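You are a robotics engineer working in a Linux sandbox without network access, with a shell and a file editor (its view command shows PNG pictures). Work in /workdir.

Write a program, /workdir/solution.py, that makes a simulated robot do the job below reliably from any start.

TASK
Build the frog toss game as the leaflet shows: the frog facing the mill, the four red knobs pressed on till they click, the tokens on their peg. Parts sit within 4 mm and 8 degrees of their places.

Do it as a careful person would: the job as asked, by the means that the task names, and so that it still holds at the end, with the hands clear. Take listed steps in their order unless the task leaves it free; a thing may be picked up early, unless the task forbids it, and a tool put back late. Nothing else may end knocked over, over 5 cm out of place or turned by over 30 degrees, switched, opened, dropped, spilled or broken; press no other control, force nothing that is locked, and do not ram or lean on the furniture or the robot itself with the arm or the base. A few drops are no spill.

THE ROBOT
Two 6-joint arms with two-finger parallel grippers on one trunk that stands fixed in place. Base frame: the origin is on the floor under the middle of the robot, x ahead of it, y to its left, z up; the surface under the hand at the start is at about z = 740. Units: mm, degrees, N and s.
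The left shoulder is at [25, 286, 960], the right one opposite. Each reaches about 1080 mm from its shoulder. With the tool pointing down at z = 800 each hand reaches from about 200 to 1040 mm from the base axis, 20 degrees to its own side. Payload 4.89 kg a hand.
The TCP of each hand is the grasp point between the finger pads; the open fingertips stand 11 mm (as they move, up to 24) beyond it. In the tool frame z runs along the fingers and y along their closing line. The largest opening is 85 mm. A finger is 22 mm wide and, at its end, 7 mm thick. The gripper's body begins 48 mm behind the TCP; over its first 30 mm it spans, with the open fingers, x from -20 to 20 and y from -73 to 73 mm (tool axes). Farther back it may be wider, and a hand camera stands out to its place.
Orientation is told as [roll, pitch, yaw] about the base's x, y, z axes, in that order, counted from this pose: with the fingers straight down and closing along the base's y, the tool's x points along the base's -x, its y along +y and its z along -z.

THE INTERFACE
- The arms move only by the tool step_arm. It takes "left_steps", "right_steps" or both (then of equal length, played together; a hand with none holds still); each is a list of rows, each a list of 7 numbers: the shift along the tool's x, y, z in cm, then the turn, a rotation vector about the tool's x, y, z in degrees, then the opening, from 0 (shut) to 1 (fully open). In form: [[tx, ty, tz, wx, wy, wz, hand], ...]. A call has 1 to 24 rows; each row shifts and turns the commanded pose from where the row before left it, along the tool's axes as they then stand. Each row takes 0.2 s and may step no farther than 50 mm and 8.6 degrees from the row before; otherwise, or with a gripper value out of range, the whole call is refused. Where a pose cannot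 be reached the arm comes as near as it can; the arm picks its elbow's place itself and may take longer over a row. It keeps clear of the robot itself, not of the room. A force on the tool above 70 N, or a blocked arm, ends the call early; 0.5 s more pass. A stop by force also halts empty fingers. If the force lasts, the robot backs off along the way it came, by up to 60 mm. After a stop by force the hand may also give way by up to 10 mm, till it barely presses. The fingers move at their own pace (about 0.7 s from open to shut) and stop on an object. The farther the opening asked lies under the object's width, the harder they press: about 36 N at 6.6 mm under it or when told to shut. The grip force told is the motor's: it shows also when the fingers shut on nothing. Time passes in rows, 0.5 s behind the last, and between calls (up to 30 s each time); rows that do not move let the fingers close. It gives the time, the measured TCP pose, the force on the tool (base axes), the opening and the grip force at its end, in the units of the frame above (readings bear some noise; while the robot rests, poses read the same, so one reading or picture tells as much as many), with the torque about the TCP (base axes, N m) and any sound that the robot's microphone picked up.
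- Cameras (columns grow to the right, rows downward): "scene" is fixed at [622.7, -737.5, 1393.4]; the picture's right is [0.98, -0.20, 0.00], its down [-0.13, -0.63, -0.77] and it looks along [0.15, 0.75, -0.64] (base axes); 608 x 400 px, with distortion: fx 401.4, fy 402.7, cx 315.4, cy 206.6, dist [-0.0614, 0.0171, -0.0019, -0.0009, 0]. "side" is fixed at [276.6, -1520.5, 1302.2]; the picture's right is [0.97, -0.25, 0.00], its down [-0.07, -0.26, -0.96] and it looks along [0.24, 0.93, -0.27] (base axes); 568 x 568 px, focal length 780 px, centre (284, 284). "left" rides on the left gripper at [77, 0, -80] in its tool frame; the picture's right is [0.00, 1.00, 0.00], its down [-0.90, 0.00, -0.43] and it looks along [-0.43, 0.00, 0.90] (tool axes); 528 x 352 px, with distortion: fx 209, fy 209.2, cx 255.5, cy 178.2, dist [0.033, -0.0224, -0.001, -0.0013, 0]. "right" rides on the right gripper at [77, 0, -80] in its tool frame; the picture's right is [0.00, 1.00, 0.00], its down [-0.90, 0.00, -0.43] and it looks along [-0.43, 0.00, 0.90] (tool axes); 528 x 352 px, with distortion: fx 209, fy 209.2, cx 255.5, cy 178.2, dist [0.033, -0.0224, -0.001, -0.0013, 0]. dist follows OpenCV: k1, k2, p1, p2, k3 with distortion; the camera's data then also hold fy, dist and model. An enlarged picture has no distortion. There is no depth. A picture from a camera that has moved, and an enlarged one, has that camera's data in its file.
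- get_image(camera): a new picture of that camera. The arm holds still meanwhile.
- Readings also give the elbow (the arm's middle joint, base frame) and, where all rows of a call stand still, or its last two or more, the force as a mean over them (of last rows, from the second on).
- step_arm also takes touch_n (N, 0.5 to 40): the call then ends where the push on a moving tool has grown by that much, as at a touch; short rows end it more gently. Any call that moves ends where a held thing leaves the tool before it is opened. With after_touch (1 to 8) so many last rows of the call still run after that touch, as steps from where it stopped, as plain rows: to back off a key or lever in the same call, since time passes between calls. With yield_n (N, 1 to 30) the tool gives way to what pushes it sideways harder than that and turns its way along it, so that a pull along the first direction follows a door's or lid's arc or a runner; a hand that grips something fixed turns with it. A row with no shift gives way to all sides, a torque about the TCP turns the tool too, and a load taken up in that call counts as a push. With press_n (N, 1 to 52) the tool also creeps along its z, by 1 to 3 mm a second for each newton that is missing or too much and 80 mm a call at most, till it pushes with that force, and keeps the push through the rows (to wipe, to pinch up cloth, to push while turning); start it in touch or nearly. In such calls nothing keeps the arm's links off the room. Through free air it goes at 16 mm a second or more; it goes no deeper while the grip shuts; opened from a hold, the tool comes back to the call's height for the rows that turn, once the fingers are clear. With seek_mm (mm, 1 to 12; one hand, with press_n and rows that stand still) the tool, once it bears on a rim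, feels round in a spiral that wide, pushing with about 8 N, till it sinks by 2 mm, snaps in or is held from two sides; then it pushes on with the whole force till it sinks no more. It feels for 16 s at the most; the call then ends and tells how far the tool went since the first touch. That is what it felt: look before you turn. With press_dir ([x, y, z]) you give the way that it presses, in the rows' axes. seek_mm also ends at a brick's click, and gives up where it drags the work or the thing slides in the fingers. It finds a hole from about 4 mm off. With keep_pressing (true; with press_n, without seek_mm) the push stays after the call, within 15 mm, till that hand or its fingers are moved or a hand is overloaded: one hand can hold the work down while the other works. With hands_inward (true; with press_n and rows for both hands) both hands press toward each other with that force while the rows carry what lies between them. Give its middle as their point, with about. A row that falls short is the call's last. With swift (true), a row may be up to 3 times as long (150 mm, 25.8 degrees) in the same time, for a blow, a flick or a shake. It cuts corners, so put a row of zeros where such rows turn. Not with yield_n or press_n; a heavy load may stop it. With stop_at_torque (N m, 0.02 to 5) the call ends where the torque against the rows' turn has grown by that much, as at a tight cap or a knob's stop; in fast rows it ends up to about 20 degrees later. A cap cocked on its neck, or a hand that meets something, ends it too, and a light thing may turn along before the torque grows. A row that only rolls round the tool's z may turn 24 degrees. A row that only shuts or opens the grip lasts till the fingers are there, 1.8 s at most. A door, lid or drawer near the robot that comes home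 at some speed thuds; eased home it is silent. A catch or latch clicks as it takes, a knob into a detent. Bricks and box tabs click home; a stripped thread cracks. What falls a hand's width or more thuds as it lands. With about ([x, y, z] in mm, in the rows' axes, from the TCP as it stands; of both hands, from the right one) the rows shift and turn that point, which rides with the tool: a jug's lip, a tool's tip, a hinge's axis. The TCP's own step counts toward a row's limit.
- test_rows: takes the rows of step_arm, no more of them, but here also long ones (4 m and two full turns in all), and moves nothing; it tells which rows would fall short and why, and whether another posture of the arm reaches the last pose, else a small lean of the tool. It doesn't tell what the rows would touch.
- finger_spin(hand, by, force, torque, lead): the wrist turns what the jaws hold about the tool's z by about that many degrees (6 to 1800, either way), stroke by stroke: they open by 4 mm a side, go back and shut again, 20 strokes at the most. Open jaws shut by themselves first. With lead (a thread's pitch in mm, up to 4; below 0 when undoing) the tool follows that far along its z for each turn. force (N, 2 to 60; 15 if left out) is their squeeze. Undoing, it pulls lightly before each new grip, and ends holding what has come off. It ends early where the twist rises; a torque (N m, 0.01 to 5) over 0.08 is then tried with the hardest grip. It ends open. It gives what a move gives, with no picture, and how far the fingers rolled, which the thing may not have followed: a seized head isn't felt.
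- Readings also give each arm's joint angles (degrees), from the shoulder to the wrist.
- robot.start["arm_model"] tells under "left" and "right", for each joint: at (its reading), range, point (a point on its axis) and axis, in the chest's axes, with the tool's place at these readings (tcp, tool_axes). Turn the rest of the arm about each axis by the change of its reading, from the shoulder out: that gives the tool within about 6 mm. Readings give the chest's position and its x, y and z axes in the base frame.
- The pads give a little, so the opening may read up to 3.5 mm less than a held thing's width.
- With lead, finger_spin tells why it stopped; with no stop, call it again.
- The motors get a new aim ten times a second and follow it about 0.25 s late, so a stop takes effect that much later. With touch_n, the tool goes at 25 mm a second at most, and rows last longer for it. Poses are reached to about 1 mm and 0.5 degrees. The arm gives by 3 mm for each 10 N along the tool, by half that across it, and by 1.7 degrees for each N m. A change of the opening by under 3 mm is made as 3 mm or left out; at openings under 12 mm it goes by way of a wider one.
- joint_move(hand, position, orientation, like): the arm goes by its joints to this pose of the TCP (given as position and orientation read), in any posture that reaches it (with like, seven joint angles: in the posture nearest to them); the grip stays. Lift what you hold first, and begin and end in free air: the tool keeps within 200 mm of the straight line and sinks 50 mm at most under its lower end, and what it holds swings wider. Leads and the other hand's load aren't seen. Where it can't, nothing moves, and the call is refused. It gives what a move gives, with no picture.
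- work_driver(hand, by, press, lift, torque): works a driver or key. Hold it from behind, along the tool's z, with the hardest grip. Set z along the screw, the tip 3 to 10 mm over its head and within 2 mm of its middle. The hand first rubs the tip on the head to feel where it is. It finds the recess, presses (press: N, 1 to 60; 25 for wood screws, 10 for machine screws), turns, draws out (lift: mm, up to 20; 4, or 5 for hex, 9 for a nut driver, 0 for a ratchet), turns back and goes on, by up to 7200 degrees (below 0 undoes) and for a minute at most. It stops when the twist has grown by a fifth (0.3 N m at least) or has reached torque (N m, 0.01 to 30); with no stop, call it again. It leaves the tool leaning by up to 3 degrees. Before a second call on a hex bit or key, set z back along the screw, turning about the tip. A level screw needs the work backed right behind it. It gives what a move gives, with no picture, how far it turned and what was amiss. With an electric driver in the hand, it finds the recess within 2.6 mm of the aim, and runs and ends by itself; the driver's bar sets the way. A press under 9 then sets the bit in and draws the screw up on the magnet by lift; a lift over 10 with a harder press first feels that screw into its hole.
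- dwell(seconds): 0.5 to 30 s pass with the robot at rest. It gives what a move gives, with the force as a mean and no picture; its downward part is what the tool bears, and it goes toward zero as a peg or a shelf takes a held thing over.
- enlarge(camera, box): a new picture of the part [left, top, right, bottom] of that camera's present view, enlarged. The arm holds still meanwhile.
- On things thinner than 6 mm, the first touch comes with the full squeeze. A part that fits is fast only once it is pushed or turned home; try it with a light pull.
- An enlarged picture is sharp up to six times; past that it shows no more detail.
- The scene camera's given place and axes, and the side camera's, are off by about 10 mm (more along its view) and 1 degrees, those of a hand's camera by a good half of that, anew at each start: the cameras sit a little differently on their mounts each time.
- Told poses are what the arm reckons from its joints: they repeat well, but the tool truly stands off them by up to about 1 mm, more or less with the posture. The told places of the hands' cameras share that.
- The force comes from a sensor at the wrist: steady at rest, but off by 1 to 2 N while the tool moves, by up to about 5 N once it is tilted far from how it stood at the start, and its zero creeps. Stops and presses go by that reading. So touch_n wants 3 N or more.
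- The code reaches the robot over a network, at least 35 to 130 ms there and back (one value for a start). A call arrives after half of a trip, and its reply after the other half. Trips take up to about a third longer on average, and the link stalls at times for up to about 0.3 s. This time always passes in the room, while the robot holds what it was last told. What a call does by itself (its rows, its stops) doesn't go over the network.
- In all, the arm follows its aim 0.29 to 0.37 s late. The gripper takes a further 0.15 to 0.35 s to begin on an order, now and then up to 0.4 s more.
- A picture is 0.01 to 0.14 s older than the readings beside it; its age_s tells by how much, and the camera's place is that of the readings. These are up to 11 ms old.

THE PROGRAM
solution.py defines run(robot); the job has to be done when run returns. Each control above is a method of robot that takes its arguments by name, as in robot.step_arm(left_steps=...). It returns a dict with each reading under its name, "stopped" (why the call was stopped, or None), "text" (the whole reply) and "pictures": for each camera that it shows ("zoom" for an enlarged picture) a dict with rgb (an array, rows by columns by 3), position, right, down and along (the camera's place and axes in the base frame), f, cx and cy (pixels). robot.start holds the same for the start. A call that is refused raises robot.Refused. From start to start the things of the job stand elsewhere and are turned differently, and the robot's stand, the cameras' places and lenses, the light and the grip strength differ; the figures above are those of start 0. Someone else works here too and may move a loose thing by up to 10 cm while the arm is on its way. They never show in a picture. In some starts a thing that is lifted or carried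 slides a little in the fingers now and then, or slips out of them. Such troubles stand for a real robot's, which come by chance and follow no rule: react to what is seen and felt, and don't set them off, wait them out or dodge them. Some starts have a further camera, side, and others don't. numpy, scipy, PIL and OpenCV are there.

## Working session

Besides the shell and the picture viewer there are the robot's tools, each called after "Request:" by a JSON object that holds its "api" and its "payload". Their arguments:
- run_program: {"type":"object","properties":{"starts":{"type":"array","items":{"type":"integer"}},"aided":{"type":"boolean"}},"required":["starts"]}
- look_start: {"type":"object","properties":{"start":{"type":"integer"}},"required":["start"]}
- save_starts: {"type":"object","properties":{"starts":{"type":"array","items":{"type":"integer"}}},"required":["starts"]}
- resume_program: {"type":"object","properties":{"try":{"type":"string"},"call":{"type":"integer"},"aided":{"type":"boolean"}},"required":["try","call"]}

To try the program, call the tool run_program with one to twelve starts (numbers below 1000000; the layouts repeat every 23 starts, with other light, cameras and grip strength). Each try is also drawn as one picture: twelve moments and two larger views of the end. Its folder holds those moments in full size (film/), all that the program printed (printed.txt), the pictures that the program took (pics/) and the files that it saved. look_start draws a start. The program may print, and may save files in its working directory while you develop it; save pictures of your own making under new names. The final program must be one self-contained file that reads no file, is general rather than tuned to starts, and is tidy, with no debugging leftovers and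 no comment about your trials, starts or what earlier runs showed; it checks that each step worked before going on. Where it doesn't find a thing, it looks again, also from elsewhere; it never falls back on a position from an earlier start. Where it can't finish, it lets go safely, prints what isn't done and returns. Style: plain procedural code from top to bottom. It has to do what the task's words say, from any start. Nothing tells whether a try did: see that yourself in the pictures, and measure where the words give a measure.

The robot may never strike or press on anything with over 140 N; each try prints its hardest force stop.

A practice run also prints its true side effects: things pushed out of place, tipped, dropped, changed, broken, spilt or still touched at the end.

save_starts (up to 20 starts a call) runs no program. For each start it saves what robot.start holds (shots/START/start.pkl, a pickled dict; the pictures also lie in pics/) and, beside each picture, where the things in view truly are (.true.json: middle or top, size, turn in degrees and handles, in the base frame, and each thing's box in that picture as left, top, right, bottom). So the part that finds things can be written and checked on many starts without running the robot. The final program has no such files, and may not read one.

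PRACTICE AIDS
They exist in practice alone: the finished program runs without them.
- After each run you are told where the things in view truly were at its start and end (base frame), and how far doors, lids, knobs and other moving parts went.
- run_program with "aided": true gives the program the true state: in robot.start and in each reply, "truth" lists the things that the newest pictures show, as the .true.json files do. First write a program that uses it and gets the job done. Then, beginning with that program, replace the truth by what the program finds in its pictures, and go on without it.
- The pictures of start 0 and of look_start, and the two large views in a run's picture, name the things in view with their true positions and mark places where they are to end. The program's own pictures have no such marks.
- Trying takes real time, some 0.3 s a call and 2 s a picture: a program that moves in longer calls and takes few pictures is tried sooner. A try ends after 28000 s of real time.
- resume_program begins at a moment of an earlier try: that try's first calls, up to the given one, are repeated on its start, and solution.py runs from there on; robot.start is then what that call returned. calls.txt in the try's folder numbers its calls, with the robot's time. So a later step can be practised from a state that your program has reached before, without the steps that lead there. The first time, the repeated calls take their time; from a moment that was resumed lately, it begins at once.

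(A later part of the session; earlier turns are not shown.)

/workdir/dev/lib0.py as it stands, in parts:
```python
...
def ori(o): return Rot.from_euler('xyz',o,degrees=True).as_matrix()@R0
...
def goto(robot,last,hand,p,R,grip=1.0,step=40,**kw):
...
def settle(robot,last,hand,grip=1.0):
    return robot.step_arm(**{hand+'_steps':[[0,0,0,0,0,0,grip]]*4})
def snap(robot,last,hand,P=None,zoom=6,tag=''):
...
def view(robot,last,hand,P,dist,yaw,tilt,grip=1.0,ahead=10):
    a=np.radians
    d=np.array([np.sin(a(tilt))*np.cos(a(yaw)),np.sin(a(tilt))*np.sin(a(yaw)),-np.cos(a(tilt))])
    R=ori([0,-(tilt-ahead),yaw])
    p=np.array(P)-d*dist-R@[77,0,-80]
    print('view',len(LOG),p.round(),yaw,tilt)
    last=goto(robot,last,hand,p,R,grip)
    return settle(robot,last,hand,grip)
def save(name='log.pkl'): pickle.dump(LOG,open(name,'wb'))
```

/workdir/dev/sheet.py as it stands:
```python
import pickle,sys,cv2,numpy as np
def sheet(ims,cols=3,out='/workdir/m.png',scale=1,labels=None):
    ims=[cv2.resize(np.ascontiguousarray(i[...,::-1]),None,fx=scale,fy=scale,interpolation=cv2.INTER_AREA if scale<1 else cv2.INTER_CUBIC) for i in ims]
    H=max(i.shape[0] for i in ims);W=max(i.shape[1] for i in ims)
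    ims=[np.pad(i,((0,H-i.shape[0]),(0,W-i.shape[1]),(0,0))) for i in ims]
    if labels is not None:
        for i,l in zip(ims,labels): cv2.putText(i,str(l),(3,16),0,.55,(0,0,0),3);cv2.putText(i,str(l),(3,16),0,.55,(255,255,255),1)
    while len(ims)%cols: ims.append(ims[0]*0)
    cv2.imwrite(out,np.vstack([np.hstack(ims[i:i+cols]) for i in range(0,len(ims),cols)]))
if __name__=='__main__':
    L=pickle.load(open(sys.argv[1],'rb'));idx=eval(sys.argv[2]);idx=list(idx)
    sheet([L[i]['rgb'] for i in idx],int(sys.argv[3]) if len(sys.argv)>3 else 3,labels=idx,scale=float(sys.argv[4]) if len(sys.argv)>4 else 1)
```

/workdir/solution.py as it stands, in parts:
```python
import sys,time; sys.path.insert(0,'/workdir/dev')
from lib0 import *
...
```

```bash
cd /workdir; mkdir -p src; cat > src/a_base.py <<'E'
"""Builds the frog toss game: finds each part with the hand cameras, turns it upright and sets it in."""
import itertools

import cv2
import numpy as np
from scipy import ndimage
from scipy.optimize import least_squares
from scipy.spatial import ConvexHull, cKDTree
from scipy.spatial.transform import Rotation

X, Y, Z = np.eye(3)
HANDS = ("left", "right")


class Trouble(Exception):
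    """A step did not work out."""


# ---------------------------------------------------------------- poses (4 x 4, mm and degrees)

def unit(v):
    v = np.asarray(v, float)
    return v / np.maximum(np.linalg.norm(v, axis=-1, keepdims=True), 1e-12)


def turn(vector):
    return Rotation.from_rotvec(np.array(vector, float), degrees=True).as_matrix()


def turn_of(R):
    return Rotation.from_matrix(R).as_rotvec(degrees=True)


def pose(place=(0, 0, 0), axes=np.eye(3)):
    place, axes = np.asarray(place, float), np.asarray(axes, float)
    T = np.zeros(np.broadcast_shapes(place.shape[:-1], axes.shape[:-2]) + (4, 4))
    T[..., :3, :3], T[..., :3, 3], T[..., 3, 3] = axes, place, 1
    return T


def spun(degrees):
    return pose(axes=turn(Z * degrees))


def inv(T):
    return np.linalg.inv(T)


def carry(T, points):
    return np.asarray(points, float) @ np.swapaxes(T[..., :3, :3], -1, -2) + T[..., None, :3, 3]


def point(T, place):
    return T[..., :3, :3] @ np.asarray(place, float) + T[..., :3, 3]


def shifted(T, by):
    return pose(T[..., :3, 3] + by, T[..., :3, :3])


def turned_about(T, vector, centre):
    R = turn(vector)
    return pose(centre + R @ (T[:3, 3] - centre), R @ T[:3, :3])


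def angle(a, b):
    return np.degrees(np.arccos(np.clip((unit(a) * unit(b)).sum(-1), -1, 1)))


def heading(v):
    return np.degrees(np.arctan2(v[1], v[0]))


def turn_onto(a, b):
    """The least turn, as a rotation vector, that brings direction a onto b."""
    return unit(np.cross(a, b) + 1e-9 * np.cross(a, (0.3, 0.5, 0.8))) * angle(a, b)


# ---------------------------------------------------------------- shapes, made of convex solids

def box(x, y, z):
    """Each argument is a range, or a width that lies evenly about zero."""
    spans = [s if np.ndim(s) else (-s / 2, s / 2) for s in (x, y, z)]
    return np.array(list(itertools.product(*spans)), float)


def circle(radius, z, at=(0, 0), sides=24):
    a = np.arange(sides) * 2 * np.pi / sides
    return np.c_[at[0] + radius * np.cos(a), at[1] + radius * np.sin(a), np.full(sides, float(z))]


def rectangle(width, depth, z, at=(0, 0)):
    return np.array([(at[0] + i * width / 2, at[1] + j * depth / 2, z) for i, j in ((1, 1), (-1, 1), (-1, -1), (1, -1))])


def lathe(profile, at=(0, 0), sides=24):
    return np.vstack([circle(radius, z, at, sides) for radius, z in profile])


def plate(outline, y):
    """An outline in the x-z plane, drawn out over a thickness in y."""
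    return np.array([(x, side * y / 2, z) for x, z in outline for side in (-1, 1)], float)


def egg(centre, radii, pitch=0.0):
    ball = lathe([(np.sin(a), np.cos(a)) for a in np.radians(np.arange(11.25, 180, 22.5))], sides=16)
    return (ball * radii * 1.013) @ turn(X * pitch).T + centre


def shape(solids, holes=(), step=1.0):
    """Planes, edge samples and surface samples of convex solids. A hole is (rim, outward normal of its face)."""
    planes, starts, edges = [], [], []
    for corners in solids:
        hull = ConvexHull(corners)
        starts.append(sum(map(len, planes)))
        planes.append(hull.equations[np.unique(hull.equations.round(5) + 0.0, axis=0, return_index=True)[1]])
        normals = hull.equations[:, :3]
        for i, k in itertools.product(range(len(normals)), range(3)):
            j = hull.neighbors[i, k]
            if i < j and normals[i] @ normals[j] < 0.99999:
                edges.append((*corners[np.delete(hull.simplices[i], k)], normals[i], normals[j]))
    for rim, normal in holes:
        edges += [(a, b, normal, unit(rim.mean(0) - (a + b) / 2)) for a, b in zip(rim, np.roll(rim, 1, 0))]
    a, b, n1, n2 = np.array(edges).transpose(1, 0, 2)
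    length = np.linalg.norm(b - a, axis=1)
    count = np.maximum(1, np.round(length / step)).astype(int)
    i = np.repeat(np.arange(len(a)), count)
    share = np.concatenate([(np.arange(n) + 0.5) / n for n in count])
    model = {"solids": solids, "planes": np.vstack(planes), "starts": np.array(starts), "corners": np.vstack(solids)}
    at, n1, n2 = a[i] + share[:, None] * (b - a)[i], n1[i], n2[i]
    cosine = (n1 * n2).sum(1)[:, None]
    bare = np.ones(len(at), bool)
    for n, m in ((n1, n2), (n2, n1)):
        bare &= distance_to(model, at + 0.15 * n - 0.15 * unit(m - cosine * n)) > 0.05
    rim = i >= len(a) - sum(len(r) for r, _ in holes)
    keep = bare | rim
    model.update(at=at[keep], along=unit(b - a)[i][keep], n1=n1[keep], n2=n2[keep], rim=rim[keep],
                 length=(length / count)[i][keep], sharp=cosine[keep, 0] < 0.82)
    low, high = model["corners"].min(0), model["corners"].max(0)
    model.update(middle=(low + high) / 2, radius=np.linalg.norm(model["corners"] - (low + high) / 2, axis=1).max())
    return model


def distance_to(model, points):
    """How far points lie outside a shape (negative inside); near corners it tells a little less."""
    heights = points @ model["planes"][:, :3].T + model["planes"][:, 3]
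    return np.maximum.reduceat(heights, model["starts"], axis=-1).min(-1)


def hidden_by(model, points, eye, grow):
    """Which points the shape, grown by so much, hides from the eye (all in the shape's frame)."""
    normals, offsets = model["planes"][:, :3], model["planes"][:, 3] - grow
    here, there = points @ normals.T + offsets, normals @ eye + offsets
    with np.errstate(divide="ignore", invalid="ignore"):
        t = here / (here - there)
    enter = np.maximum.reduceat(np.where(here > 0, np.where(there > 0, 2, t), 0), model["starts"], axis=1)
    leave = np.minimum.reduceat(np.where((here <= 0) & (there > 0), t, 1), model["starts"], axis=1)
    return (enter < leave).any(1)
E
cat > dev/metro.py <<'E'
import pickle,sys,cv2,numpy as np
sys.path.insert(0,'/workdir/dev')
exec(open('/workdir/src/a_base.py').read())
from sheet import sheet
np.set_printoptions(suppress=True,precision=2,linewidth=150)
def prj(z,P):
    c=(P-z['P'])@z['Q'];return c[:,:2]/c[:,2:]*z['f']+[z['cx']-.5,z['cy']-.5]
def visible(m,T,z,sil=False):
    eye=point(inv(T),z['P']);d=eye-m['at'];f1=(d*m['n1']).sum(1)>0;f2=(d*m['n2']).sum(1)>0
    k=np.where(m['rim'],f1,(f1!=f2)|(m['sharp']&f1&f2&(not sil)))
    i=np.flatnonzero(k);u=prj(z,carry(T,m['at'][i]));i=i[(u>6).all(1)&(u<[521,347]).all(1)]
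    return i[~hidden_by(m,m['at'][i],eye,-.05)]
def overlay(m,T,z,sc=1.5,crop=None):
    im=cv2.resize(z['rgb'],None,fx=sc,fy=sc,interpolation=cv2.INTER_CUBIC)
    i=visible(m,T,z)
    for u in (prj(z,carry(T,m['at'][i]))+.5)*sc-.5: cv2.circle(im,(int(u[0]*16),int(u[1]*16)),10,(0,255,255),-1,cv2.LINE_AA,4)
    if crop:
        u=((prj(z,point(T,m['middle'])[None])[0]+.5)*sc).astype(int);x=max(0,u[0]-crop//2);y=max(0,u[1]-crop//2);im=im[y:y+crop,x:x+crop]
    return im
def search(z,u,n,R):
    if 'F' not in z:
        l=np.log(cv2.GaussianBlur(z['rgb'].astype(np.float32),(0,0),.7)+15)
        z['F']=np.dstack([l.mean(2)*.6,2*(l[...,0]-l[...,1]),1.5*(l[...,2]-l[...,1])])
    s=np.arange(-R-2,R+3);t=n[:,::-1]*[1,-1];pr=0
    for o in(-1.5,0,1.5):
        g=(u[:,None]+s[None,:,None]*n[:,None]+o*t[:,None]).astype(np.float32)
        pr=pr+cv2.remap(z['F'],g[...,0],g[...,1],cv2.INTER_LINEAR,borderMode=cv2.BORDER_REPLICATE)/3
    G=np.linalg.norm(pr[:,2:]-pr[:,:-2],axis=2);a,b,c=G[:,:-2],G[:,1:-1],G[:,2:]
    sc=np.where((b>=a)&(b>c),np.sqrt(b),0)*np.exp(-.5*(s[2:-2]/(R*.6))**2);k=sc.argmax(1);r=np.arange(len(u))
    a,b,c=a[r,k],b[r,k],c[r,k]
    return s[2:-2][k]+.5*(a-c)/np.minimum(a-2*b+c,-1e-6),np.minimum(b/.15,1)*(sc.max(1)>0)
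def nudge(T,x,c): return shifted(turned_about(T,x[3:6],c),x[:3])
def metro(make,par,free,sets,Rs=(14,10,7,5,4,3,3),sil=False,step=.7,slop=.15):
    """sets: list of [T, pictures]; surface displacement by signed distance"""
    par=dict(par);p0=dict(par)
    for it,R in enumerate(Rs):
        m=shape(*make(**par),step=step);fr=free if it>=2 else []
        D=[]
        base=np.vstack(list(make(**par)[0])+[h[0] for h in make(**par)[1]])
        # vertex-wise derivative, spread on samples through the edge they lie on
        if fr:
            own=edge_owner(make(**par),m)
            for k in fr:
                q=dict(par);q[k]+=.01;mm=make(**q);dv=(np.vstack(list(mm[0])+[h[0] for h in mm[1]])-base)/.01
                D.append(dv[own[0]]*(1-own[2])[:,None]+dv[own[1]]*own[2][:,None])
        npic=sum(len(s[1]) for s in sets);N=len(fr)+6*len(sets)+2*npic;Js=[];rs=[];ws=[];pi=0
        for si,(T,pics) in enumerate(sets):
            c=point(T,m['middle'])
            for z in pics:
                i=visible(m,T,z,sil);pi+=1
                if not len(i): continue
                P=carry(T,m['at'][i]);u=prj(z,P);t=prj(z,P+.1*m['along'][i]@T[:3,:3].T)-u;ln=np.linalg.norm(t,axis=1)*10*m['length'][i];t=unit(t);n=t[:,::-1]*[1,-1]
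                g=np.stack([((prj(z,P+.01*e)-u)*n).sum(1)/.01 for e in np.eye(3)],1)
                r,w=search(z,u,n,R);J=np.zeros((len(i),N))
                for k,d in enumerate(D): J[:,k]=(d[i]@T[:3,:3].T*g).sum(1)
                o=len(fr)+6*si;J[:,o:o+3]=g;J[:,o+3:o+6]=np.cross(P-c,g)*np.pi/180
                o=len(fr)+6*len(sets)+2*(pi-1);J[:,o:o+2]=g@z['Q'][:,:2]
                Js.append(J);rs.append(r);ws.append(w*np.minimum(ln,4)/4)
        J=np.vstack(Js);r=np.concatenate(rs);w0=np.concatenate(ws);x=np.zeros(N)
        pw=np.r_[[1.]*len(fr),[.01]*6*len(sets),[4/slop**2]*2*npic]
        for s in (R/2,R/3,R/5,R/5):
            w=w0/(1+((r-J@x)/s)**2)**2;H=J.T@(J*w[:,None])+np.diag(pw);x=np.linalg.solve(H,J.T@(w*r))
        for k,name in enumerate(fr): par[name]+=x[k]
        for si,s in enumerate(sets): s[0]=nudge(s[0],x[len(fr)+6*si:][:6],point(s[0],m['middle']))
    print(' '.join('%s=%.2f'%(k,par[k]) for k in free),'| med %.2f px'%np.median(abs(r-J@x)[w0>.3]))
    for T,_ in sets: print('  pose',T[:3,3],'z axis',T[:3,2].round(3),'yaw %.1f'%heading(T[:3,0]))
    return shape(*make(**par),step=step),par
def edge_owner(mk,m):
    V=np.vstack(list(mk[0])+[h[0] for h in mk[1]]);E=[];o=0
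    for s in mk[0]:
        h=ConvexHull(s);n=h.equations[:,:3]
        for i in range(len(n)):
            for k in range(3):
                j=h.neighbors[i,k]
                if i<j and n[i]@n[j]<.99999: E.append(o+np.delete(h.simplices[i],k))
        o+=len(s)
    for h,_ in mk[1]:
        E+=[(o+i,o+(i-1)%len(h)) for i in range(len(h))];o+=len(h)
    E=np.array(E);a=V[E[:,0]];d=V[E[:,1]]-a;out=[]
    for c in range(0,len(m['at']),300):
        p=m['at'][c:c+300,None]-a;t=np.clip((p*d).sum(2)/(d*d).sum(1),0,1);k=np.linalg.norm(p-t[...,None]*d,axis=2).argmin(1)
        out.append(np.c_[E[k],t[np.arange(len(k)),k]])
    out=np.vstack(out);return out[:,0].astype(int),out[:,1].astype(int),out[:,2]
L6=pickle.load(open('/workdir/dev/L6.pkl','rb'));L7=pickle.load(open('/workdir/dev/L7.pkl','rb'))
PM=(-1,1)
E
cat > dev/m1.py <<'E'
from metro import *
def deck(W,D,H,pw,pd,py,ph,sw,sd,sy,gy,cr,ch,gr,gh,dx,dy,dr,bx,by,br,a1,a2,ay,ar,qx,qy,qw,qd,ro,oy):
    S=[box(W,D,(0,H)),box(pw,(py-pd/2,py+pd/2),(H,H+ph)),lathe([(cr,H),(cr,H+ch)],(0,gy)),lathe([(gr,H+ch),(gr,H+gh-1.5),(gr-1.2,H+gh)],(0,gy))]
    Hh=[rectangle(sw,sd,H+ph,(0,sy)),rectangle(50,40,H,(0,qy))]
    for s in PM:
        Hh+=[circle(dr,H,(s*dx,dy)),circle(dr,H,(s*dx,-dy)),circle(br,H,(s*bx,by)),circle(ar,H,(s*a1,ay)),circle(ar,H,(s*a2,ay)),rectangle(qw,qd,H,(s*qx,qy)),circle(ro,H,(s*70,52),32),circle(ro,H,(s*58,-66),32),circle(17.5,H,(s*80,oy),32)]
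    return S,[(h,Z) for h in Hh]
p=dict(W=240,D=200,H=12,pw=46,pd=46,py=40,ph=18,sw=12.6,sd=16.6,sy=40,gy=-74,cr=11,ch=4,gr=4,gh=34,dx=110,dy=90,dr=4.4,bx=60,by=88,br=3.8,a1=55,a2=105,ay=-6,ar=3.3,qx=37,qy=-24,qw=6.6,qd=10.6,ro=20.5,oy=-6)
S=[[pose([673.5,410.2,738.5],turn(Z*90)),[L6[i] for i in [1,3,5,9]+list(range(12,30))]]]
m,p=metro(deck,p,list(p),S,Rs=(10,10,14,10,7,5,4,3,3),step=1.5)
ims=[overlay(m,S[0][0],L6[i],1) for i in (13,25,28)]
def cab(W,D,H,t,fl,dr,dh,dx,dy,cb,ch,gw,gd,gh,gg):
    S=[box(W,D,(0,fl))]
    for s in PM:
        S+=[box(W,sorted((s*D/2,s*(D/2-t))),(fl,H)),box(sorted((s*W/2,s*(W/2-t))),D-2*t,(fl,H))]
        for u in PM:
            S+=[lathe([(dr,H),(dr,dh-1.5),(dr-1.2,dh)],(s*dx,u*dy)),box(sorted((s*(W/2-t),s*(W/2-t-cb))),sorted((u*(D/2-t),u*(D/2-t-cb))),(fl,ch))]
            S+=[box(sorted((u*gg,u*(gg+gw))),sorted((s*(D/2-t),s*(D/2-t-gd))),(fl,gh)),box(sorted((s*(W/2-t),s*(W/2-t-gd))),sorted((u*gg,u*(gg+gw))),(fl,gh))]
    return S,[]
p=dict(W=240,D=200,H=50,t=10,fl=6,dr=4,dh=73,dx=110,dy=90,cb=12,ch=50,gw=6,gd=10,gh=44,gg=3.4)
S=[[pose([684.5,113.5,738.5],turn(Z*86)),[L6[i] for i in range(30,57)]]]
m,p=metro(cab,p,list(p),S,Rs=(14,14,14,10,10,7,5,4,3,3),step=1.5)
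ims+=[overlay(m,S[0][0],L6[i],1) for i in (31,32,55,56,40,41)]
sheet(ims)
E
cd dev; python3 m1.py
```

```text
W=239.69 D=199.89 H=12.00 pw=47.59 pd=43.47 py=39.99 ph=17.59 sw=12.63 sd=16.80 sy=40.17 gy=-74.84 cr=11.05 ch=3.85 gr=4.01 gh=34.08 dx=109.75 dy=89.81 dr=4.41 bx=59.89 by=87.83 br=3.70 a1=54.88 a2=104.73 ay=-6.03 ar=3.19 qx=36.91 qy=-24.10 qw=6.25 qd=10.25 ro=20.27 oy=-5.96 | med 0.27 px
  pose [674.61 409.97 738.89] z axis [0. 0. 1.] yaw 89.8
W=238.82 D=199.08 H=48.36 t=9.75 fl=6.00 dr=4.06 dh=71.95 dx=109.65 dy=89.73 cb=10.10 ch=48.37 gw=6.64 gd=10.55 gh=41.22 gg=2.93 | med 0.25 px
  pose [685.3  112.92 740.5 ] z axis [ 0. -0.  1.] yaw 86.4
```

View /workdir/m.png

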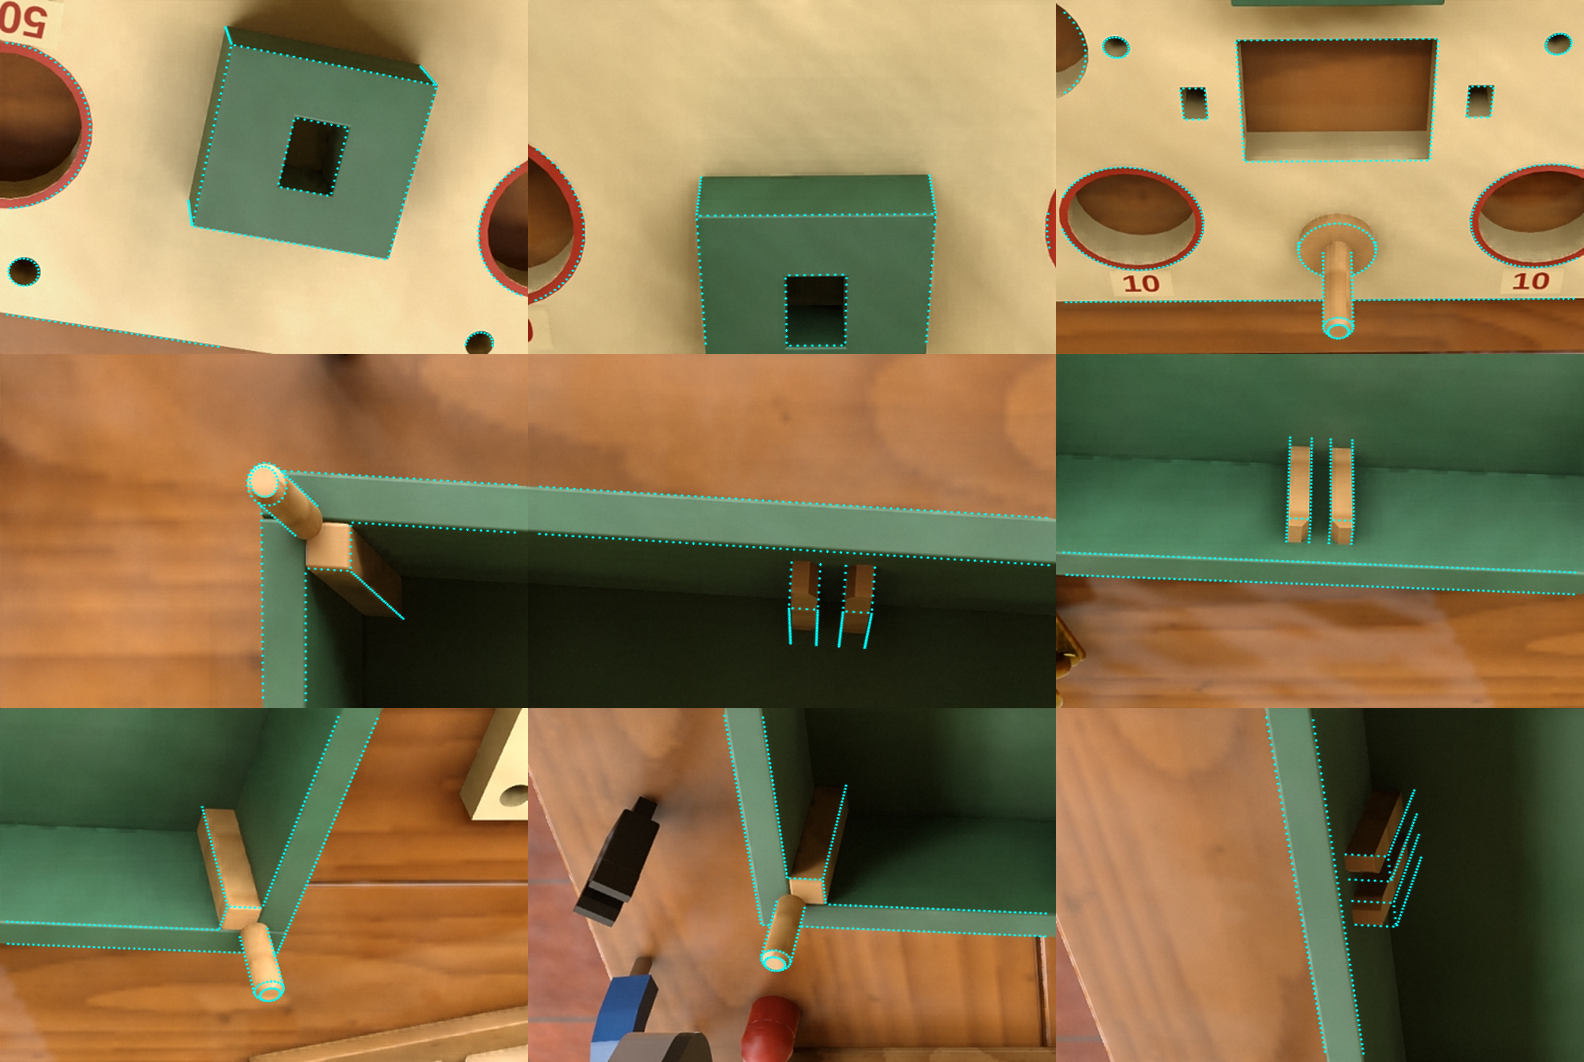

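```bash
cd /workdir/dev; python3 - <<'E'
s=open('metro.py').read()
s=s.replace("""        l=np.log(cv2.GaussianBlur(z['rgb'].astype(np.float32),(0,0),.7)+15)
        z['F']=np.dstack([l.mean(2)*.6,2*(l[...,0]-l[...,1]),1.5*(l[...,2]-l[...,1])])
""","""        l=cv2.GaussianBlur(z['rgb'].astype(np.float32),(0,0),.7)
        z['F']=np.dstack([l.mean(2),1.5*(l[...,0]-l[...,1]),1.5*(l[...,2]-l[...,1])])
""")
s=s.replace("    sc=np.where((b>=a)&(b>c),np.sqrt(b),0)","    lv=(pr[:,4:,0]+pr[:,:-4,0])/2+25;a,b,c=a/lv,b/lv,c/lv\n    sc=np.where((b>=a)&(b>c),np.sqrt(b),0)")
open('metro.py','w').write(s)
E
cat > m1.py <<'E'
from metro import *
def cab(W,D,H,t,fl,dr,dh,dx,dy,cb,ch,gw,gd,gh,gg,ox,oy,gc,gz,dc,dz):
    S=[box(W,D,(0,fl))]
    for s in PM:
        S+=[box(W,sorted((s*D/2,s*(D/2-t))),(fl,H)),box(sorted((s*W/2,s*(W/2-t))),D-2*t,(fl,H))]
        for u in PM:
            S+=[lathe([(dr,H),(dr,dh-dz),(dr-dc,dh)],(s*dx,u*dy)),box(sorted((s*(W/2-t),s*(W/2-t-cb))),sorted((u*(D/2-t),u*(D/2-t-cb))),(fl,ch))]
            g=plate([(u*gg,fl),(u*(gg+gw),fl),(u*(gg+gw),gh),(u*(gg+gc),gh),(u*gg,gh-gz)],gd)
            S+=[g+[ox,s*(D/2-t-gd/2),0],g[:,[1,0,2]]+[s*(W/2-t-gd/2),oy,0]]
    return S,[]
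p=dict(W=239.5,D=199.5,H=50,t=10,fl=10,dr=4,dh=73,dx=110,dy=90,cb=10,ch=50,gw=6,gd=8,gh=44,gg=3.3,ox=0,oy=0,gc=2,gz=4,dc=1.2,dz=2)
S=[[pose([685.3,112.9,738.9],turn(Z*86.4)),[L6[i] for i in range(30,57)]]]
m,p=metro(cab,p,[k for k in p if k!='dh'],S,Rs=(4,4,14,14,10,10,7,5,4,3,3),step=1.)
ims=[overlay(m,S[0][0],L6[i],1) for i in (32,55,41)]
def div(L,H,t,nw,nh,c,up):
    f=(lambda z:H-z) if up else (lambda z:z)
    S=[plate([(s*L/2,c),(s*(L/2-c),0),(s*nw/2,0),(s*nw/2,H),(s*L/2,H)],t) for s in PM]+[box(nw,t,sorted((f(nh),f(H))))]
    return S,[]
for L,up,P in ((179,0,[907.5,327.5,747]),(219,1,[948.5,341.5,747])):
    p=dict(L=L,H=38,t=6,nw=6.8,nh=19,c=2,up=up)
    S=[[pose(P,turn(Z*-72)),[L6[i] for i in range(57,69)]]]
    m,p=metro(div,p,['L','H','t','nw','nh','c'],S,Rs=(14,10,7,5,4,3,3),step=1.,slop=.3)
    ims+=[overlay(m,S[0][0],L6[i],1) for i in (57,63,66)]
sheet(ims)
E
python3 m1.py
```

```text
W=238.75 D=198.91 H=48.55 t=9.67 fl=10.00 dr=4.00 dx=109.63 dy=89.68 cb=9.84 ch=48.04 gw=6.17 gd=7.12 gh=41.06 gg=3.27 ox=0.02 oy=-0.06 gc=2.07 gz=3.03 dc=0.93 dz=2.34 | med 0.20 px
  pose [685.29 112.92 740.39] z axis [ 0. -0.  1.] yaw 86.4
L=178.56 H=37.94 t=6.06 nw=6.69 nh=19.08 c=1.94 | med 0.08 px
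  pose [906.85 327.25 746.6 ] z axis [0. 0. 1.] yaw -71.6
L=218.29 H=35.83 t=6.11 nw=6.69 nh=18.86 c=0.22 | med 0.15 px
  pose [948.03 340.92 748.48] z axis [0.02 0.01 1.  ] yaw -71.6
```

View /workdir/m.png

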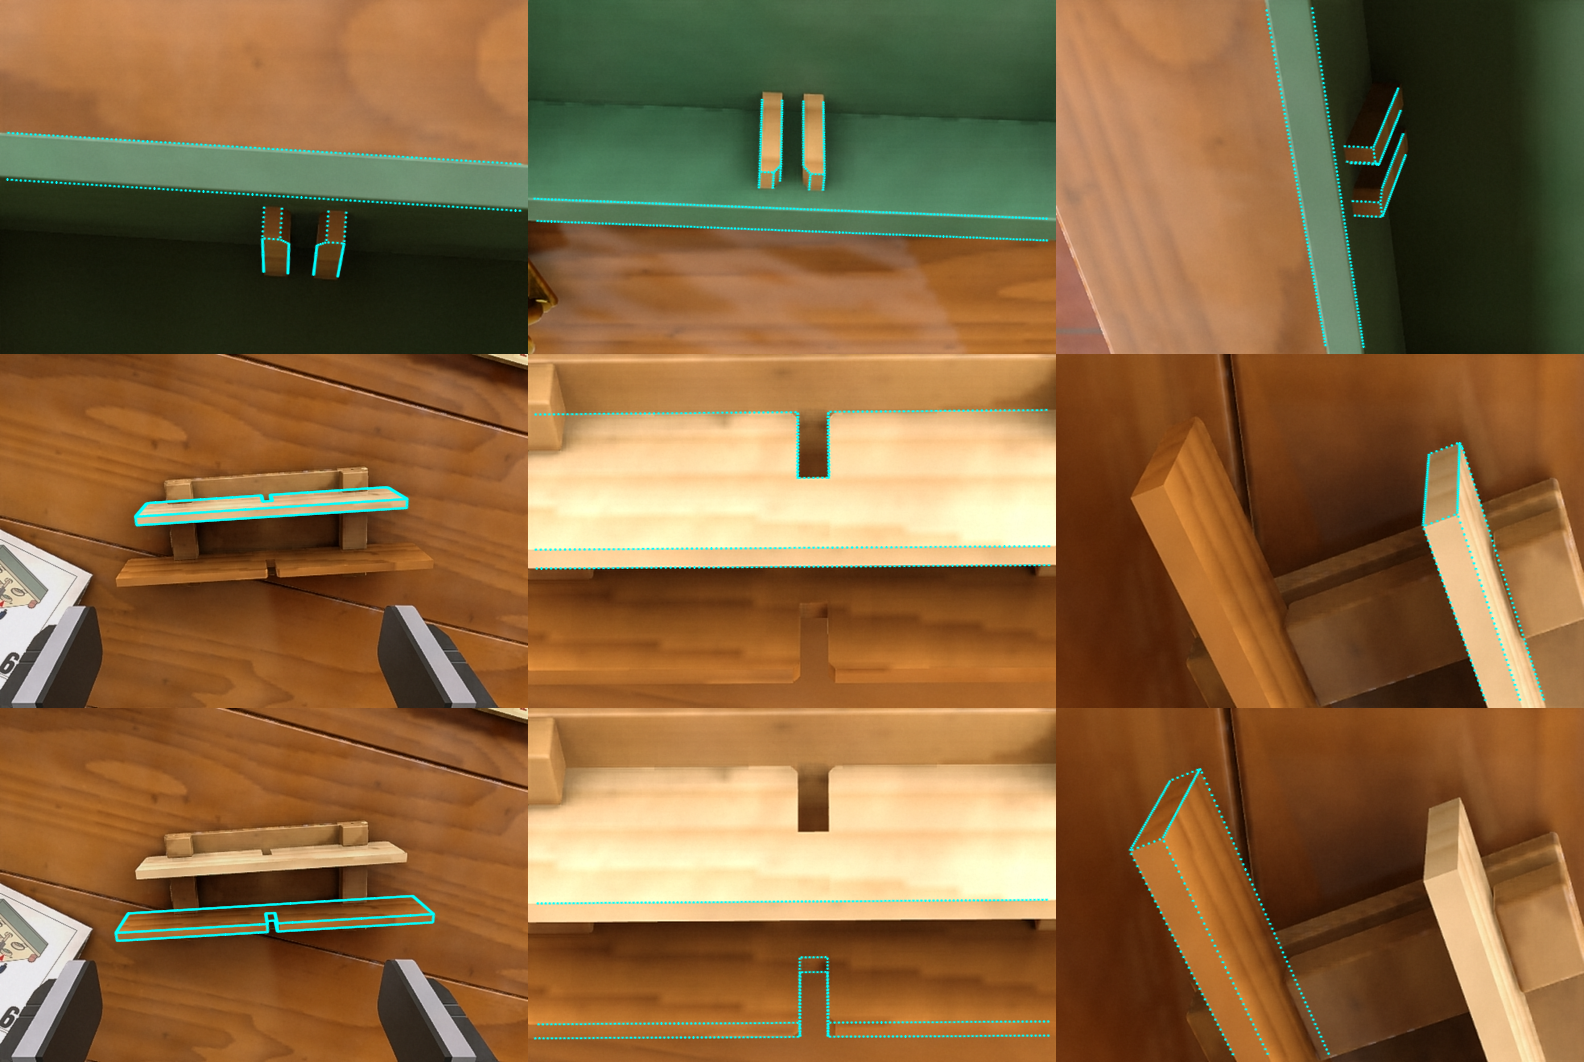

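```bash
cd /workdir; cat > solution.py <<'E'
import sys,time; sys.path.insert(0,'/workdir/dev')
from lib0 import *
def run(robot):
    last=robot.start
    h='right'
    def pr(t): print(t,last[h+'_position'],last[h+'_orientation'])
    pr('start')
    for i in range(14): last=robot.step_arm(right_steps=[[-.02,.02,-.02,0,0,0,1]]+[[0,0,0,0,0,0,1]]*2);pr('.2')
    for i in range(14): last=robot.step_arm(right_steps=[[.02,-.02,.02,0,0,0,1]]+[[0,0,0,0,0,0,1]]*2);pr('-.2')
    for i in range(10): last=robot.step_arm(right_steps=[[0,0,0,0,0,0.1,1]]+[[0,0,0,0,0,0,1]]*2);pr('r.1')
    for i in range(8): 
        last=robot.step_arm(right_steps=[[-.02,.02,.5,0,0,0,1],[0,0,0,0,0,0,1],[0,0,-.5,0,0,0,1]]+[[0,0,0,0,0,0,1]]*2);pr('.2 with z bounce')
    last=goto(robot,last,'left',[600,100,1000],ori([0,0,0]))
    P=[795,-370,767]
    for yaw,tilt in ((6,0),(6,65),(51,50),(96,68),(96,35),(-40,55),(-84,65),(-84,30),(141,60),(-130,60)):
        last=view(robot,last,h,P,230,yaw,tilt)
        snap(robot,last,h,P,4.5,'frog')
        snap(robot,last,h,P,1.5,'cal')
    P=[835,-155,790]
    for yaw,tilt in ((0,55),(90,30),(45,50)):
        last=view(robot,last,h,P,270,yaw,tilt)
        snap(robot,last,h,P,2.5,'board')
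        snap(robot,last,h,P,1.2,'cal')
    last=goto(robot,last,'right',[600,-350,1000],ori([0,0,0]))
    # the other gripper, seen from its sides
    last=goto(robot,last,'right',[600,-250,1000],ori([0,-65,90]))
    last=goto(robot,last,'right',[600,-250,1000],ori([0,-89,90]))
    for yaw,g in ((0,1),(90,1),(90,.45),(90,0),(-90,.2)):
        if yaw==-90: last=goto(robot,last,'left',[600,100,1000],ori([0,0,0]),g)
        last=goto(robot,last,'left',[600,100,1000],ori([0,0,yaw]),g)
        last=settle(robot,last,'left',g);last=settle(robot,last,'left',g)
        snap(robot,last,h,[600,100,1090],2.2,'finger')
    save()
E
```

```text
(no output)
```

Request:
{"api": "run_program", "payload": {"starts": [4]}}

```text
start 4: the program ran to its end; ended at 174 s after 122 calls; force stops 0; side effects: none; picture: runs/008_start4/film.png
truly, at the start (base frame, mm): green game cabinet middle [669.0, 139.0, 776.0], turned -161.0 degrees; long divider middle [866.0, 388.0, 767.0], turned -93.0 degrees; short divider middle [822.0, 390.0, 767.0], turned -93.0 degrees; cream game deck middle [643.0, 410.0, 763.0], turned 5.0 degrees; green back board middle [835.0, -155.0, 790.0], turned -90.0 degrees; brass frog middle [795.0, -370.0, 767.0], turned 96.0 degrees; black mill post middle [902.0, 177.0, 762.0], turned -40.0 degrees; blue bridge middle [520.0, -155.0, 768.0], turned -92.0 degrees; black mill post middle [908.0, -37.0, 762.0], turned -159.0 degrees; blue bridge middle [947.0, -217.0, 768.0], turned -167.0 degrees; red paddle mill middle [663.0, -335.0, 754.0], turned 24.0 degrees; brass token middle [573.0, -80.0, 769.0], turned -90.0 degrees; brass token middle [573.0, -155.0, 769.0], turned -90.0 degrees; brass token middle [573.0, -230.0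, 769.0], turned -90.0 degrees; red corner knob middle [755.0, -270.0, 765.0], turned -46.0 degrees; red corner knob middle [578.0, -302.0, 753.0], turned 70.0 degrees
truly, at the end (base frame, mm): green game cabinet middle [669.0, 139.0, 776.0], turned -161.0 degrees; long divider middle [866.0, 388.0, 767.0], turned -93.0 degrees; short divider middle [822.0, 390.0, 767.0], turned -93.0 degrees; cream game deck middle [643.0, 410.0, 763.0], turned 5.0 degrees; green back board middle [835.0, -155.0, 790.0], turned -90.0 degrees; brass frog middle [795.0, -370.0, 767.0], turned 96.0 degrees; black mill post middle [902.0, 177.0, 762.0], turned -40.0 degrees; blue bridge middle [520.0, -155.0, 768.0], turned -92.0 degrees; black mill post middle [908.0, -37.0, 762.0], turned -159.0 degrees; blue bridge middle [947.0, -217.0, 768.0], turned -167.0 degrees; red paddle mill middle [663.0, -335.0, 754.0], turned 24.0 degrees; brass token middle [573.0, -80.0, 769.0], turned -90.0 degrees; brass token middle [573.0, -155.0, 769.0], turned -90.0 degrees; brass token middle [573.0, -230.0, 769.0], turned -90.0 degrees; red corner knob middle [755.0, -270.0, 765.0], turned -46.0 degrees; red corner knob middle [578.0, -302.0, 753.0], turned 70.0 degrees
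 [0.0, 0.0, 0.0]
.2 [606.8, -280.6, 1073.4] [0.0, 0.0, 0.0]
.2 [606.8, -280.7, 1073.4] [0.0, 0.0, 0.0]
.2 [606.9, -280.7, 1073.4] [0.0, 0.0, 0.0]
.2 [606.8, -280.7, 1073.4] [0.0, 0.0, 0.0]
-.2 [606.9, -280.7, 1073.4] [0.0, 0.0, 0.0]
-.2 [606.9, -280.7, 1073.4] [0.0, 0.0, 0.0]
-.2 [606.9, -280.7, 1073.4] [0.0, 0.0, 0.0]
-.2 [606.9, -280.7, 1073.4] [0.0, 0.0, 0.0]
-.2 [606.1, -281.4, 1072.9] [0.0, 0.0, 0.0]
-.2 [606.2, -281.4, 1072.8] [0.0, 0.0, 0.0]
-.2 [606.2, -281.4, 1072.8] [0.0, 0.0, 0.0]
-.2 [606.2, -281.4, 1072.8] [0.0, 0.0, 0.0]
-.2 [605.5, -282.2, 1072.1] [0.0, 0.0, 0.0]
-.2 [605.5, -282.2, 1072.1] [0.0, 0.0, 0.0]
-.2 [605.5, -282.2, 1072.1] [0.0, 0.0, 0.0]
-.2 [605.5, -282.2, 1072.1] [0.0, 0.0, 0.0]
-.2 [604.8, -282.9, 1071.3] [0.0, 0.0, 0.0]
-.2 [604.8, -283.0, 1071.3] [0.0, 0.0, 0.0]
r.1 [604.8, -282.9, 1071.3] [0.0, 0.0, 0.0]
r.1 [604.8, -282.9, 1071.3] [0.0, 0.0, 0.0]
r.1 [604.8, -283.0, 1071.3] [0.0, 0.0, 0.0]
r.1 [604.8, -282.9, 1071.3] [0.0, 0.0, -0.5]
r.1 [604.8, -282.9, 1071.3] [0.0, 0.0, -0.5]
r.1 [604.8, -282.9, 1071.3] [0.0, 0.0, -0.5]
r.1 [604.9, -282.9, 1071.3] [0.0, 0.0, -0.5]
r.1 [604.8, -282.9, 1071.3] [0.0, 0.0, -0.5]
r.1 [604.9, -282.9, 1071.3] [0.0, 0.0, -1.0]
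r.1 [604.9, -282.9, 1071.3] [0.0, 0.0, -1.0]
.2 with z bounce [604.7, -282.9, 1071.2] [0.0, 0.0, -1.0]
.2 with z bounce [604.5, -282.9, 1071.3] [0.0, 0.0, -1.0]
.2 with z bounce [605.4, -282.9, 1071.1] [0.0, 0.0, -1.0]
.2 with z bounce [605.2, -282.9, 1071.0] [0.0, 0.0, -1.0]
.2 with z bounce [605.2, -281.6, 1071.0] [0.0, 0.0, -1.0]
.2 with z bounce [605.9, -281.8, 1070.8] [0.0, 0.0, -1.0]
.2 with z bounce [605.9, -281.7, 1071.2] [0.0, 0.0, -1.0]
.2 with z bounce [605.8, -281.7, 1071.0] [0.0, 0.0, -1.0]
view 0 [ 857. -364.  905.] 6 0
view 2 [ 697. -380.  881.] 6 65
view 4 [ 754. -421.  903.] 51 50
view 6 [ 806. -474.  876.] 96 68
view 8 [ 798. -398.  915.] 96 35
view 10 [ 736. -320.  897.] -40 55
view 12 [ 785. -272.  881.] -84 65
view 14 [ 793. -355.  917.] -84 30
view 16 [ 864. -426.  890.] 141 60
unreachable [ -15.41537165   79.74768959    0.           32.22421543   72.15176169
 -164.32472992] 892.9869611714133
view 18 [ 852. -302.  890.] -130 60
unreachable [  7.78463822  80.05085742   0.          38.61788513 120.97873842
 149.75104486] 876.0326603020325
view 20 [ 725. -155.  943.] 0 55
view 22 [ 835. -190.  975.] 90 30
view 24 [ 767. -223.  952.] 45 50
unreachable [ -21.8402473    28.78317777   96.83923284   38.30874129   21.86201024
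 -177.50660795] 542.8430194588324
```

```bash
cd /workdir; python3 dev/ba.py runs/008_start4/log.pkl dev/L8.pkl | tail -1; python3 dev/sheet.py runs/008_start4/log.pkl "[0,2,4,6,10,12,14,20,26,27,28,29]"
cat > solution.py <<'E'
import sys,time; sys.path.insert(0,'/workdir/dev')
from lib0 import *
def run(robot):
    last=robot.start
    h='right';rng=np.random.default_rng(0);out=[]
    def go(rows):
        last=robot.step_arm(right_steps=[[*(np.array(r[:3])/10),*r[3:],1] for r in rows]+[[0,0,0,0,0,0,1]]*3)
        out.append((np.array(rows),last[h+'_position'],last[h+'_orientation']))
    go([[0]*6])
    for i in range(60):
        d=rng.normal(size=3);d*=.5/np.linalg.norm(d);go([[*d,0,0,0]])
    for i in range(60):
        d=rng.normal(size=3);d*=rng.uniform(1,6)/np.linalg.norm(d);go([[*d,0,0,0]])
    for i in range(30):
        d=rng.normal(size=3);d*=.25/np.linalg.norm(d);go([[0,0,0,*d]])
    for i in range(30):
        d=rng.normal(size=3);d*=rng.uniform(.5,3)/np.linalg.norm(d);go([[0,0,0,*d]])
    pickle.dump(out,open('q.pkl','wb'))
E
```

```text
[ -3.61  -0.13  -2.04   0.51  -0.04  -0.12 740.  ] 0.1935013638488443 0.8086070215175538 [0.1  0.08 0.1  0.01 0.01 0.01]
```

View /workdir/m.png

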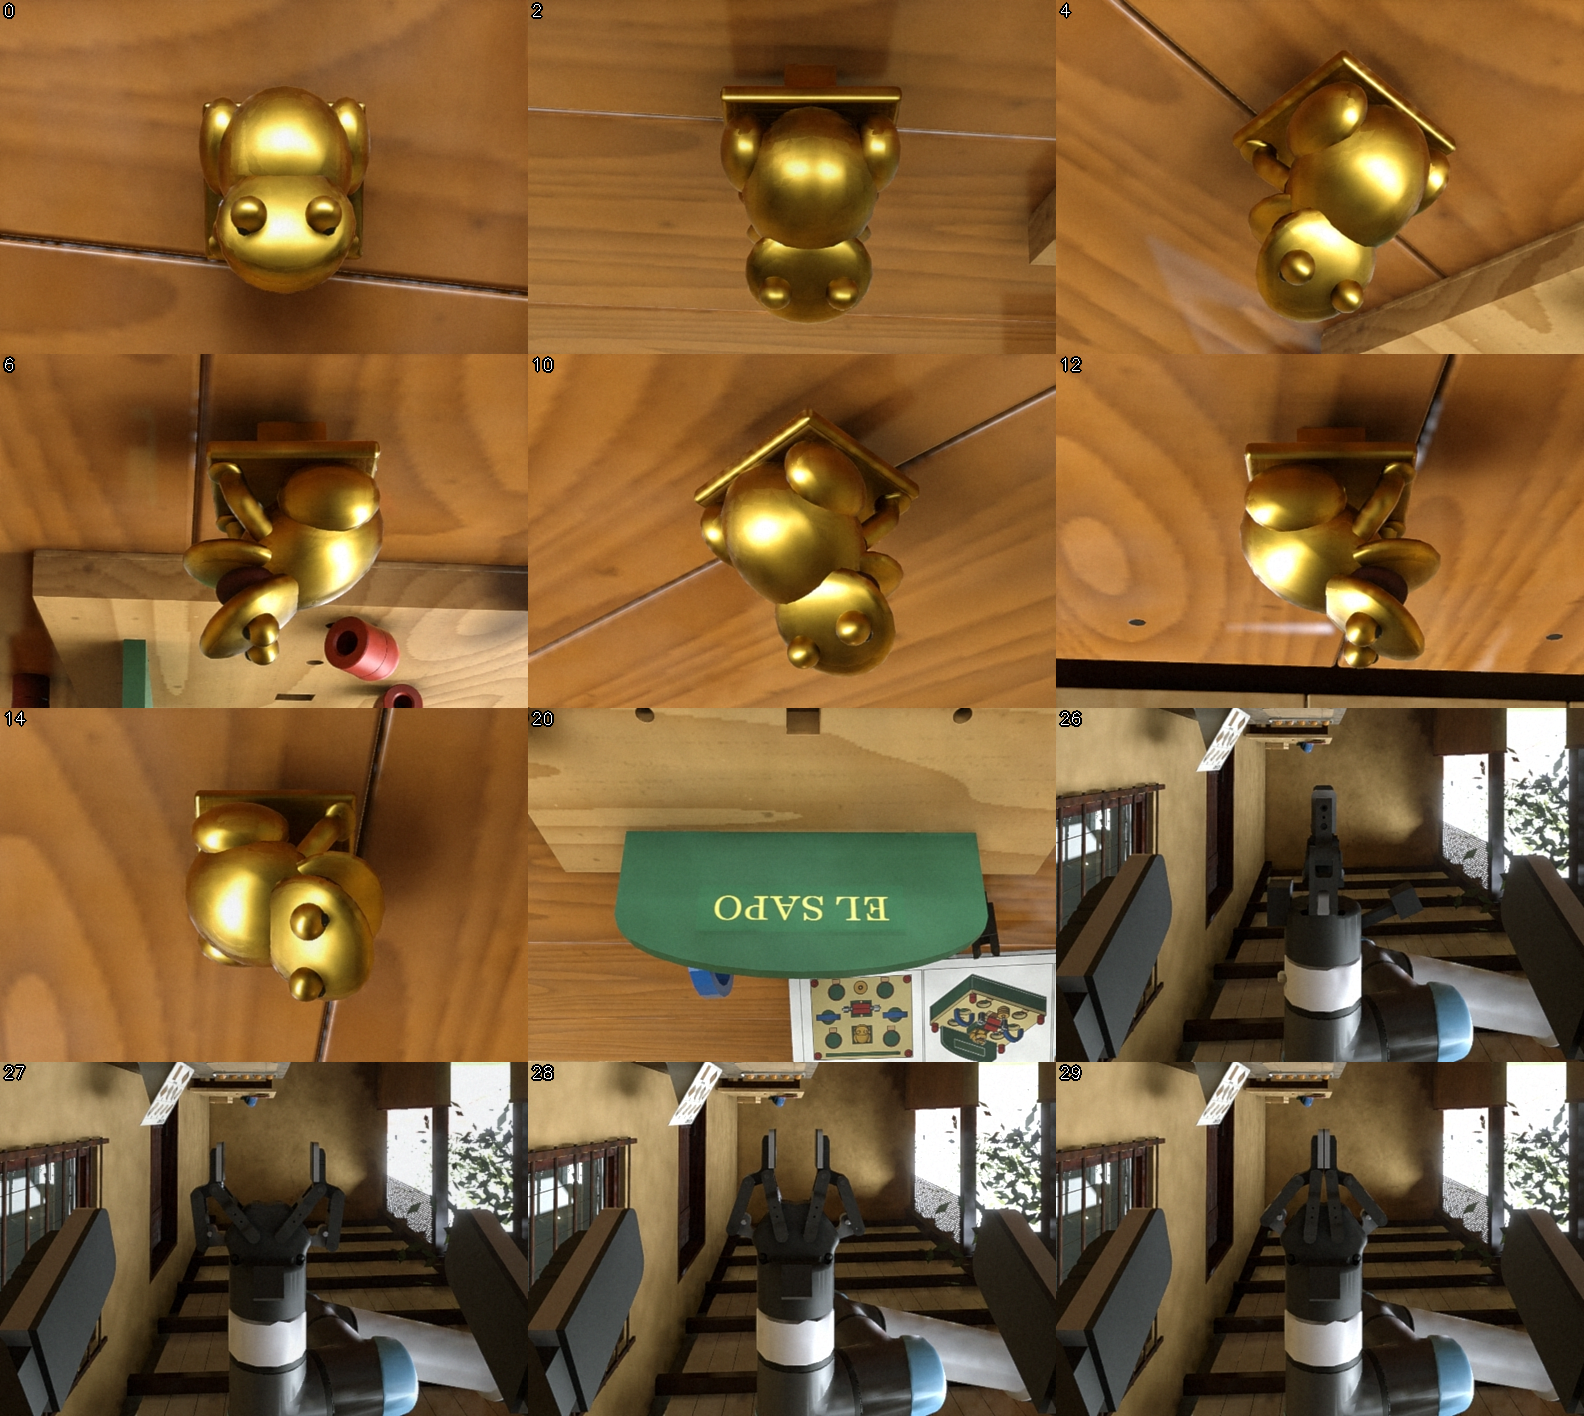

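Request:
{"api": "run_program", "payload": {"starts": [4]}}

```text
start 4: the program ran to its end; ended at 288 s after 181 calls; force stops 0; side effects: none; picture: runs/009_start4/film.png
truly, at the start (base frame, mm): green game cabinet middle [669.0, 139.0, 776.0], turned -161.0 degrees; long divider middle [866.0, 388.0, 767.0], turned -93.0 degrees; short divider middle [822.0, 390.0, 767.0], turned -93.0 degrees; cream game deck middle [643.0, 410.0, 763.0], turned 5.0 degrees; green back board middle [835.0, -155.0, 790.0], turned -90.0 degrees; brass frog middle [795.0, -370.0, 767.0], turned 96.0 degrees; black mill post middle [902.0, 177.0, 762.0], turned -40.0 degrees; blue bridge middle [520.0, -155.0, 768.0], turned -92.0 degrees; black mill post middle [908.0, -37.0, 762.0], turned -159.0 degrees; blue bridge middle [947.0, -217.0, 768.0], turned -167.0 degrees; red paddle mill middle [663.0, -335.0, 754.0], turned 24.0 degrees; brass token middle [573.0, -80.0, 769.0], turned -90.0 degrees; brass token middle [573.0, -155.0, 769.0], turned -90.0 degrees; brass token middle [573.0, -230.0, 769.0], turned -90.0 degrees; red corner knob middle [755.0, -270.0, 765.0], turned -46.0 degrees; red corner knob middle [578.0, -302.0, 753.0], turned 70.0 degrees
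truly, at the end (base frame, mm): green game cabinet middle [669.0, 139.0, 776.0], turned -161.0 degrees; long divider middle [866.0, 388.0, 767.0], turned -93.0 degrees; short divider middle [822.0, 390.0, 767.0], turned -93.0 degrees; cream game deck middle [643.0, 410.0, 763.0], turned 5.0 degrees; green back board middle [835.0, -155.0, 790.0], turned -90.0 degrees; brass frog middle [795.0, -370.0, 767.0], turned 96.0 degrees; black mill post middle [902.0, 177.0, 762.0], turned -40.0 degrees; blue bridge middle [520.0, -155.0, 768.0], turned -92.0 degrees; black mill post middle [908.0, -37.0, 762.0], turned -159.0 degrees; blue bridge middle [947.0, -217.0, 768.0], turned -167.0 degrees; red paddle mill middle [663.0, -335.0, 754.0], turned 24.0 degrees; brass token middle [573.0, -80.0, 769.0], turned -90.0 degrees; brass token middle [573.0, -155.0, 769.0], turned -90.0 degrees; brass token middle [573.0, -230.0, 769.0], turned -90.0 degrees; red corner knob middle [755.0, -270.0, 765.0], turned -46.0 degrees; red corner knob middle [578.0, -302.0, 753.0], turned 70.0 degrees
```

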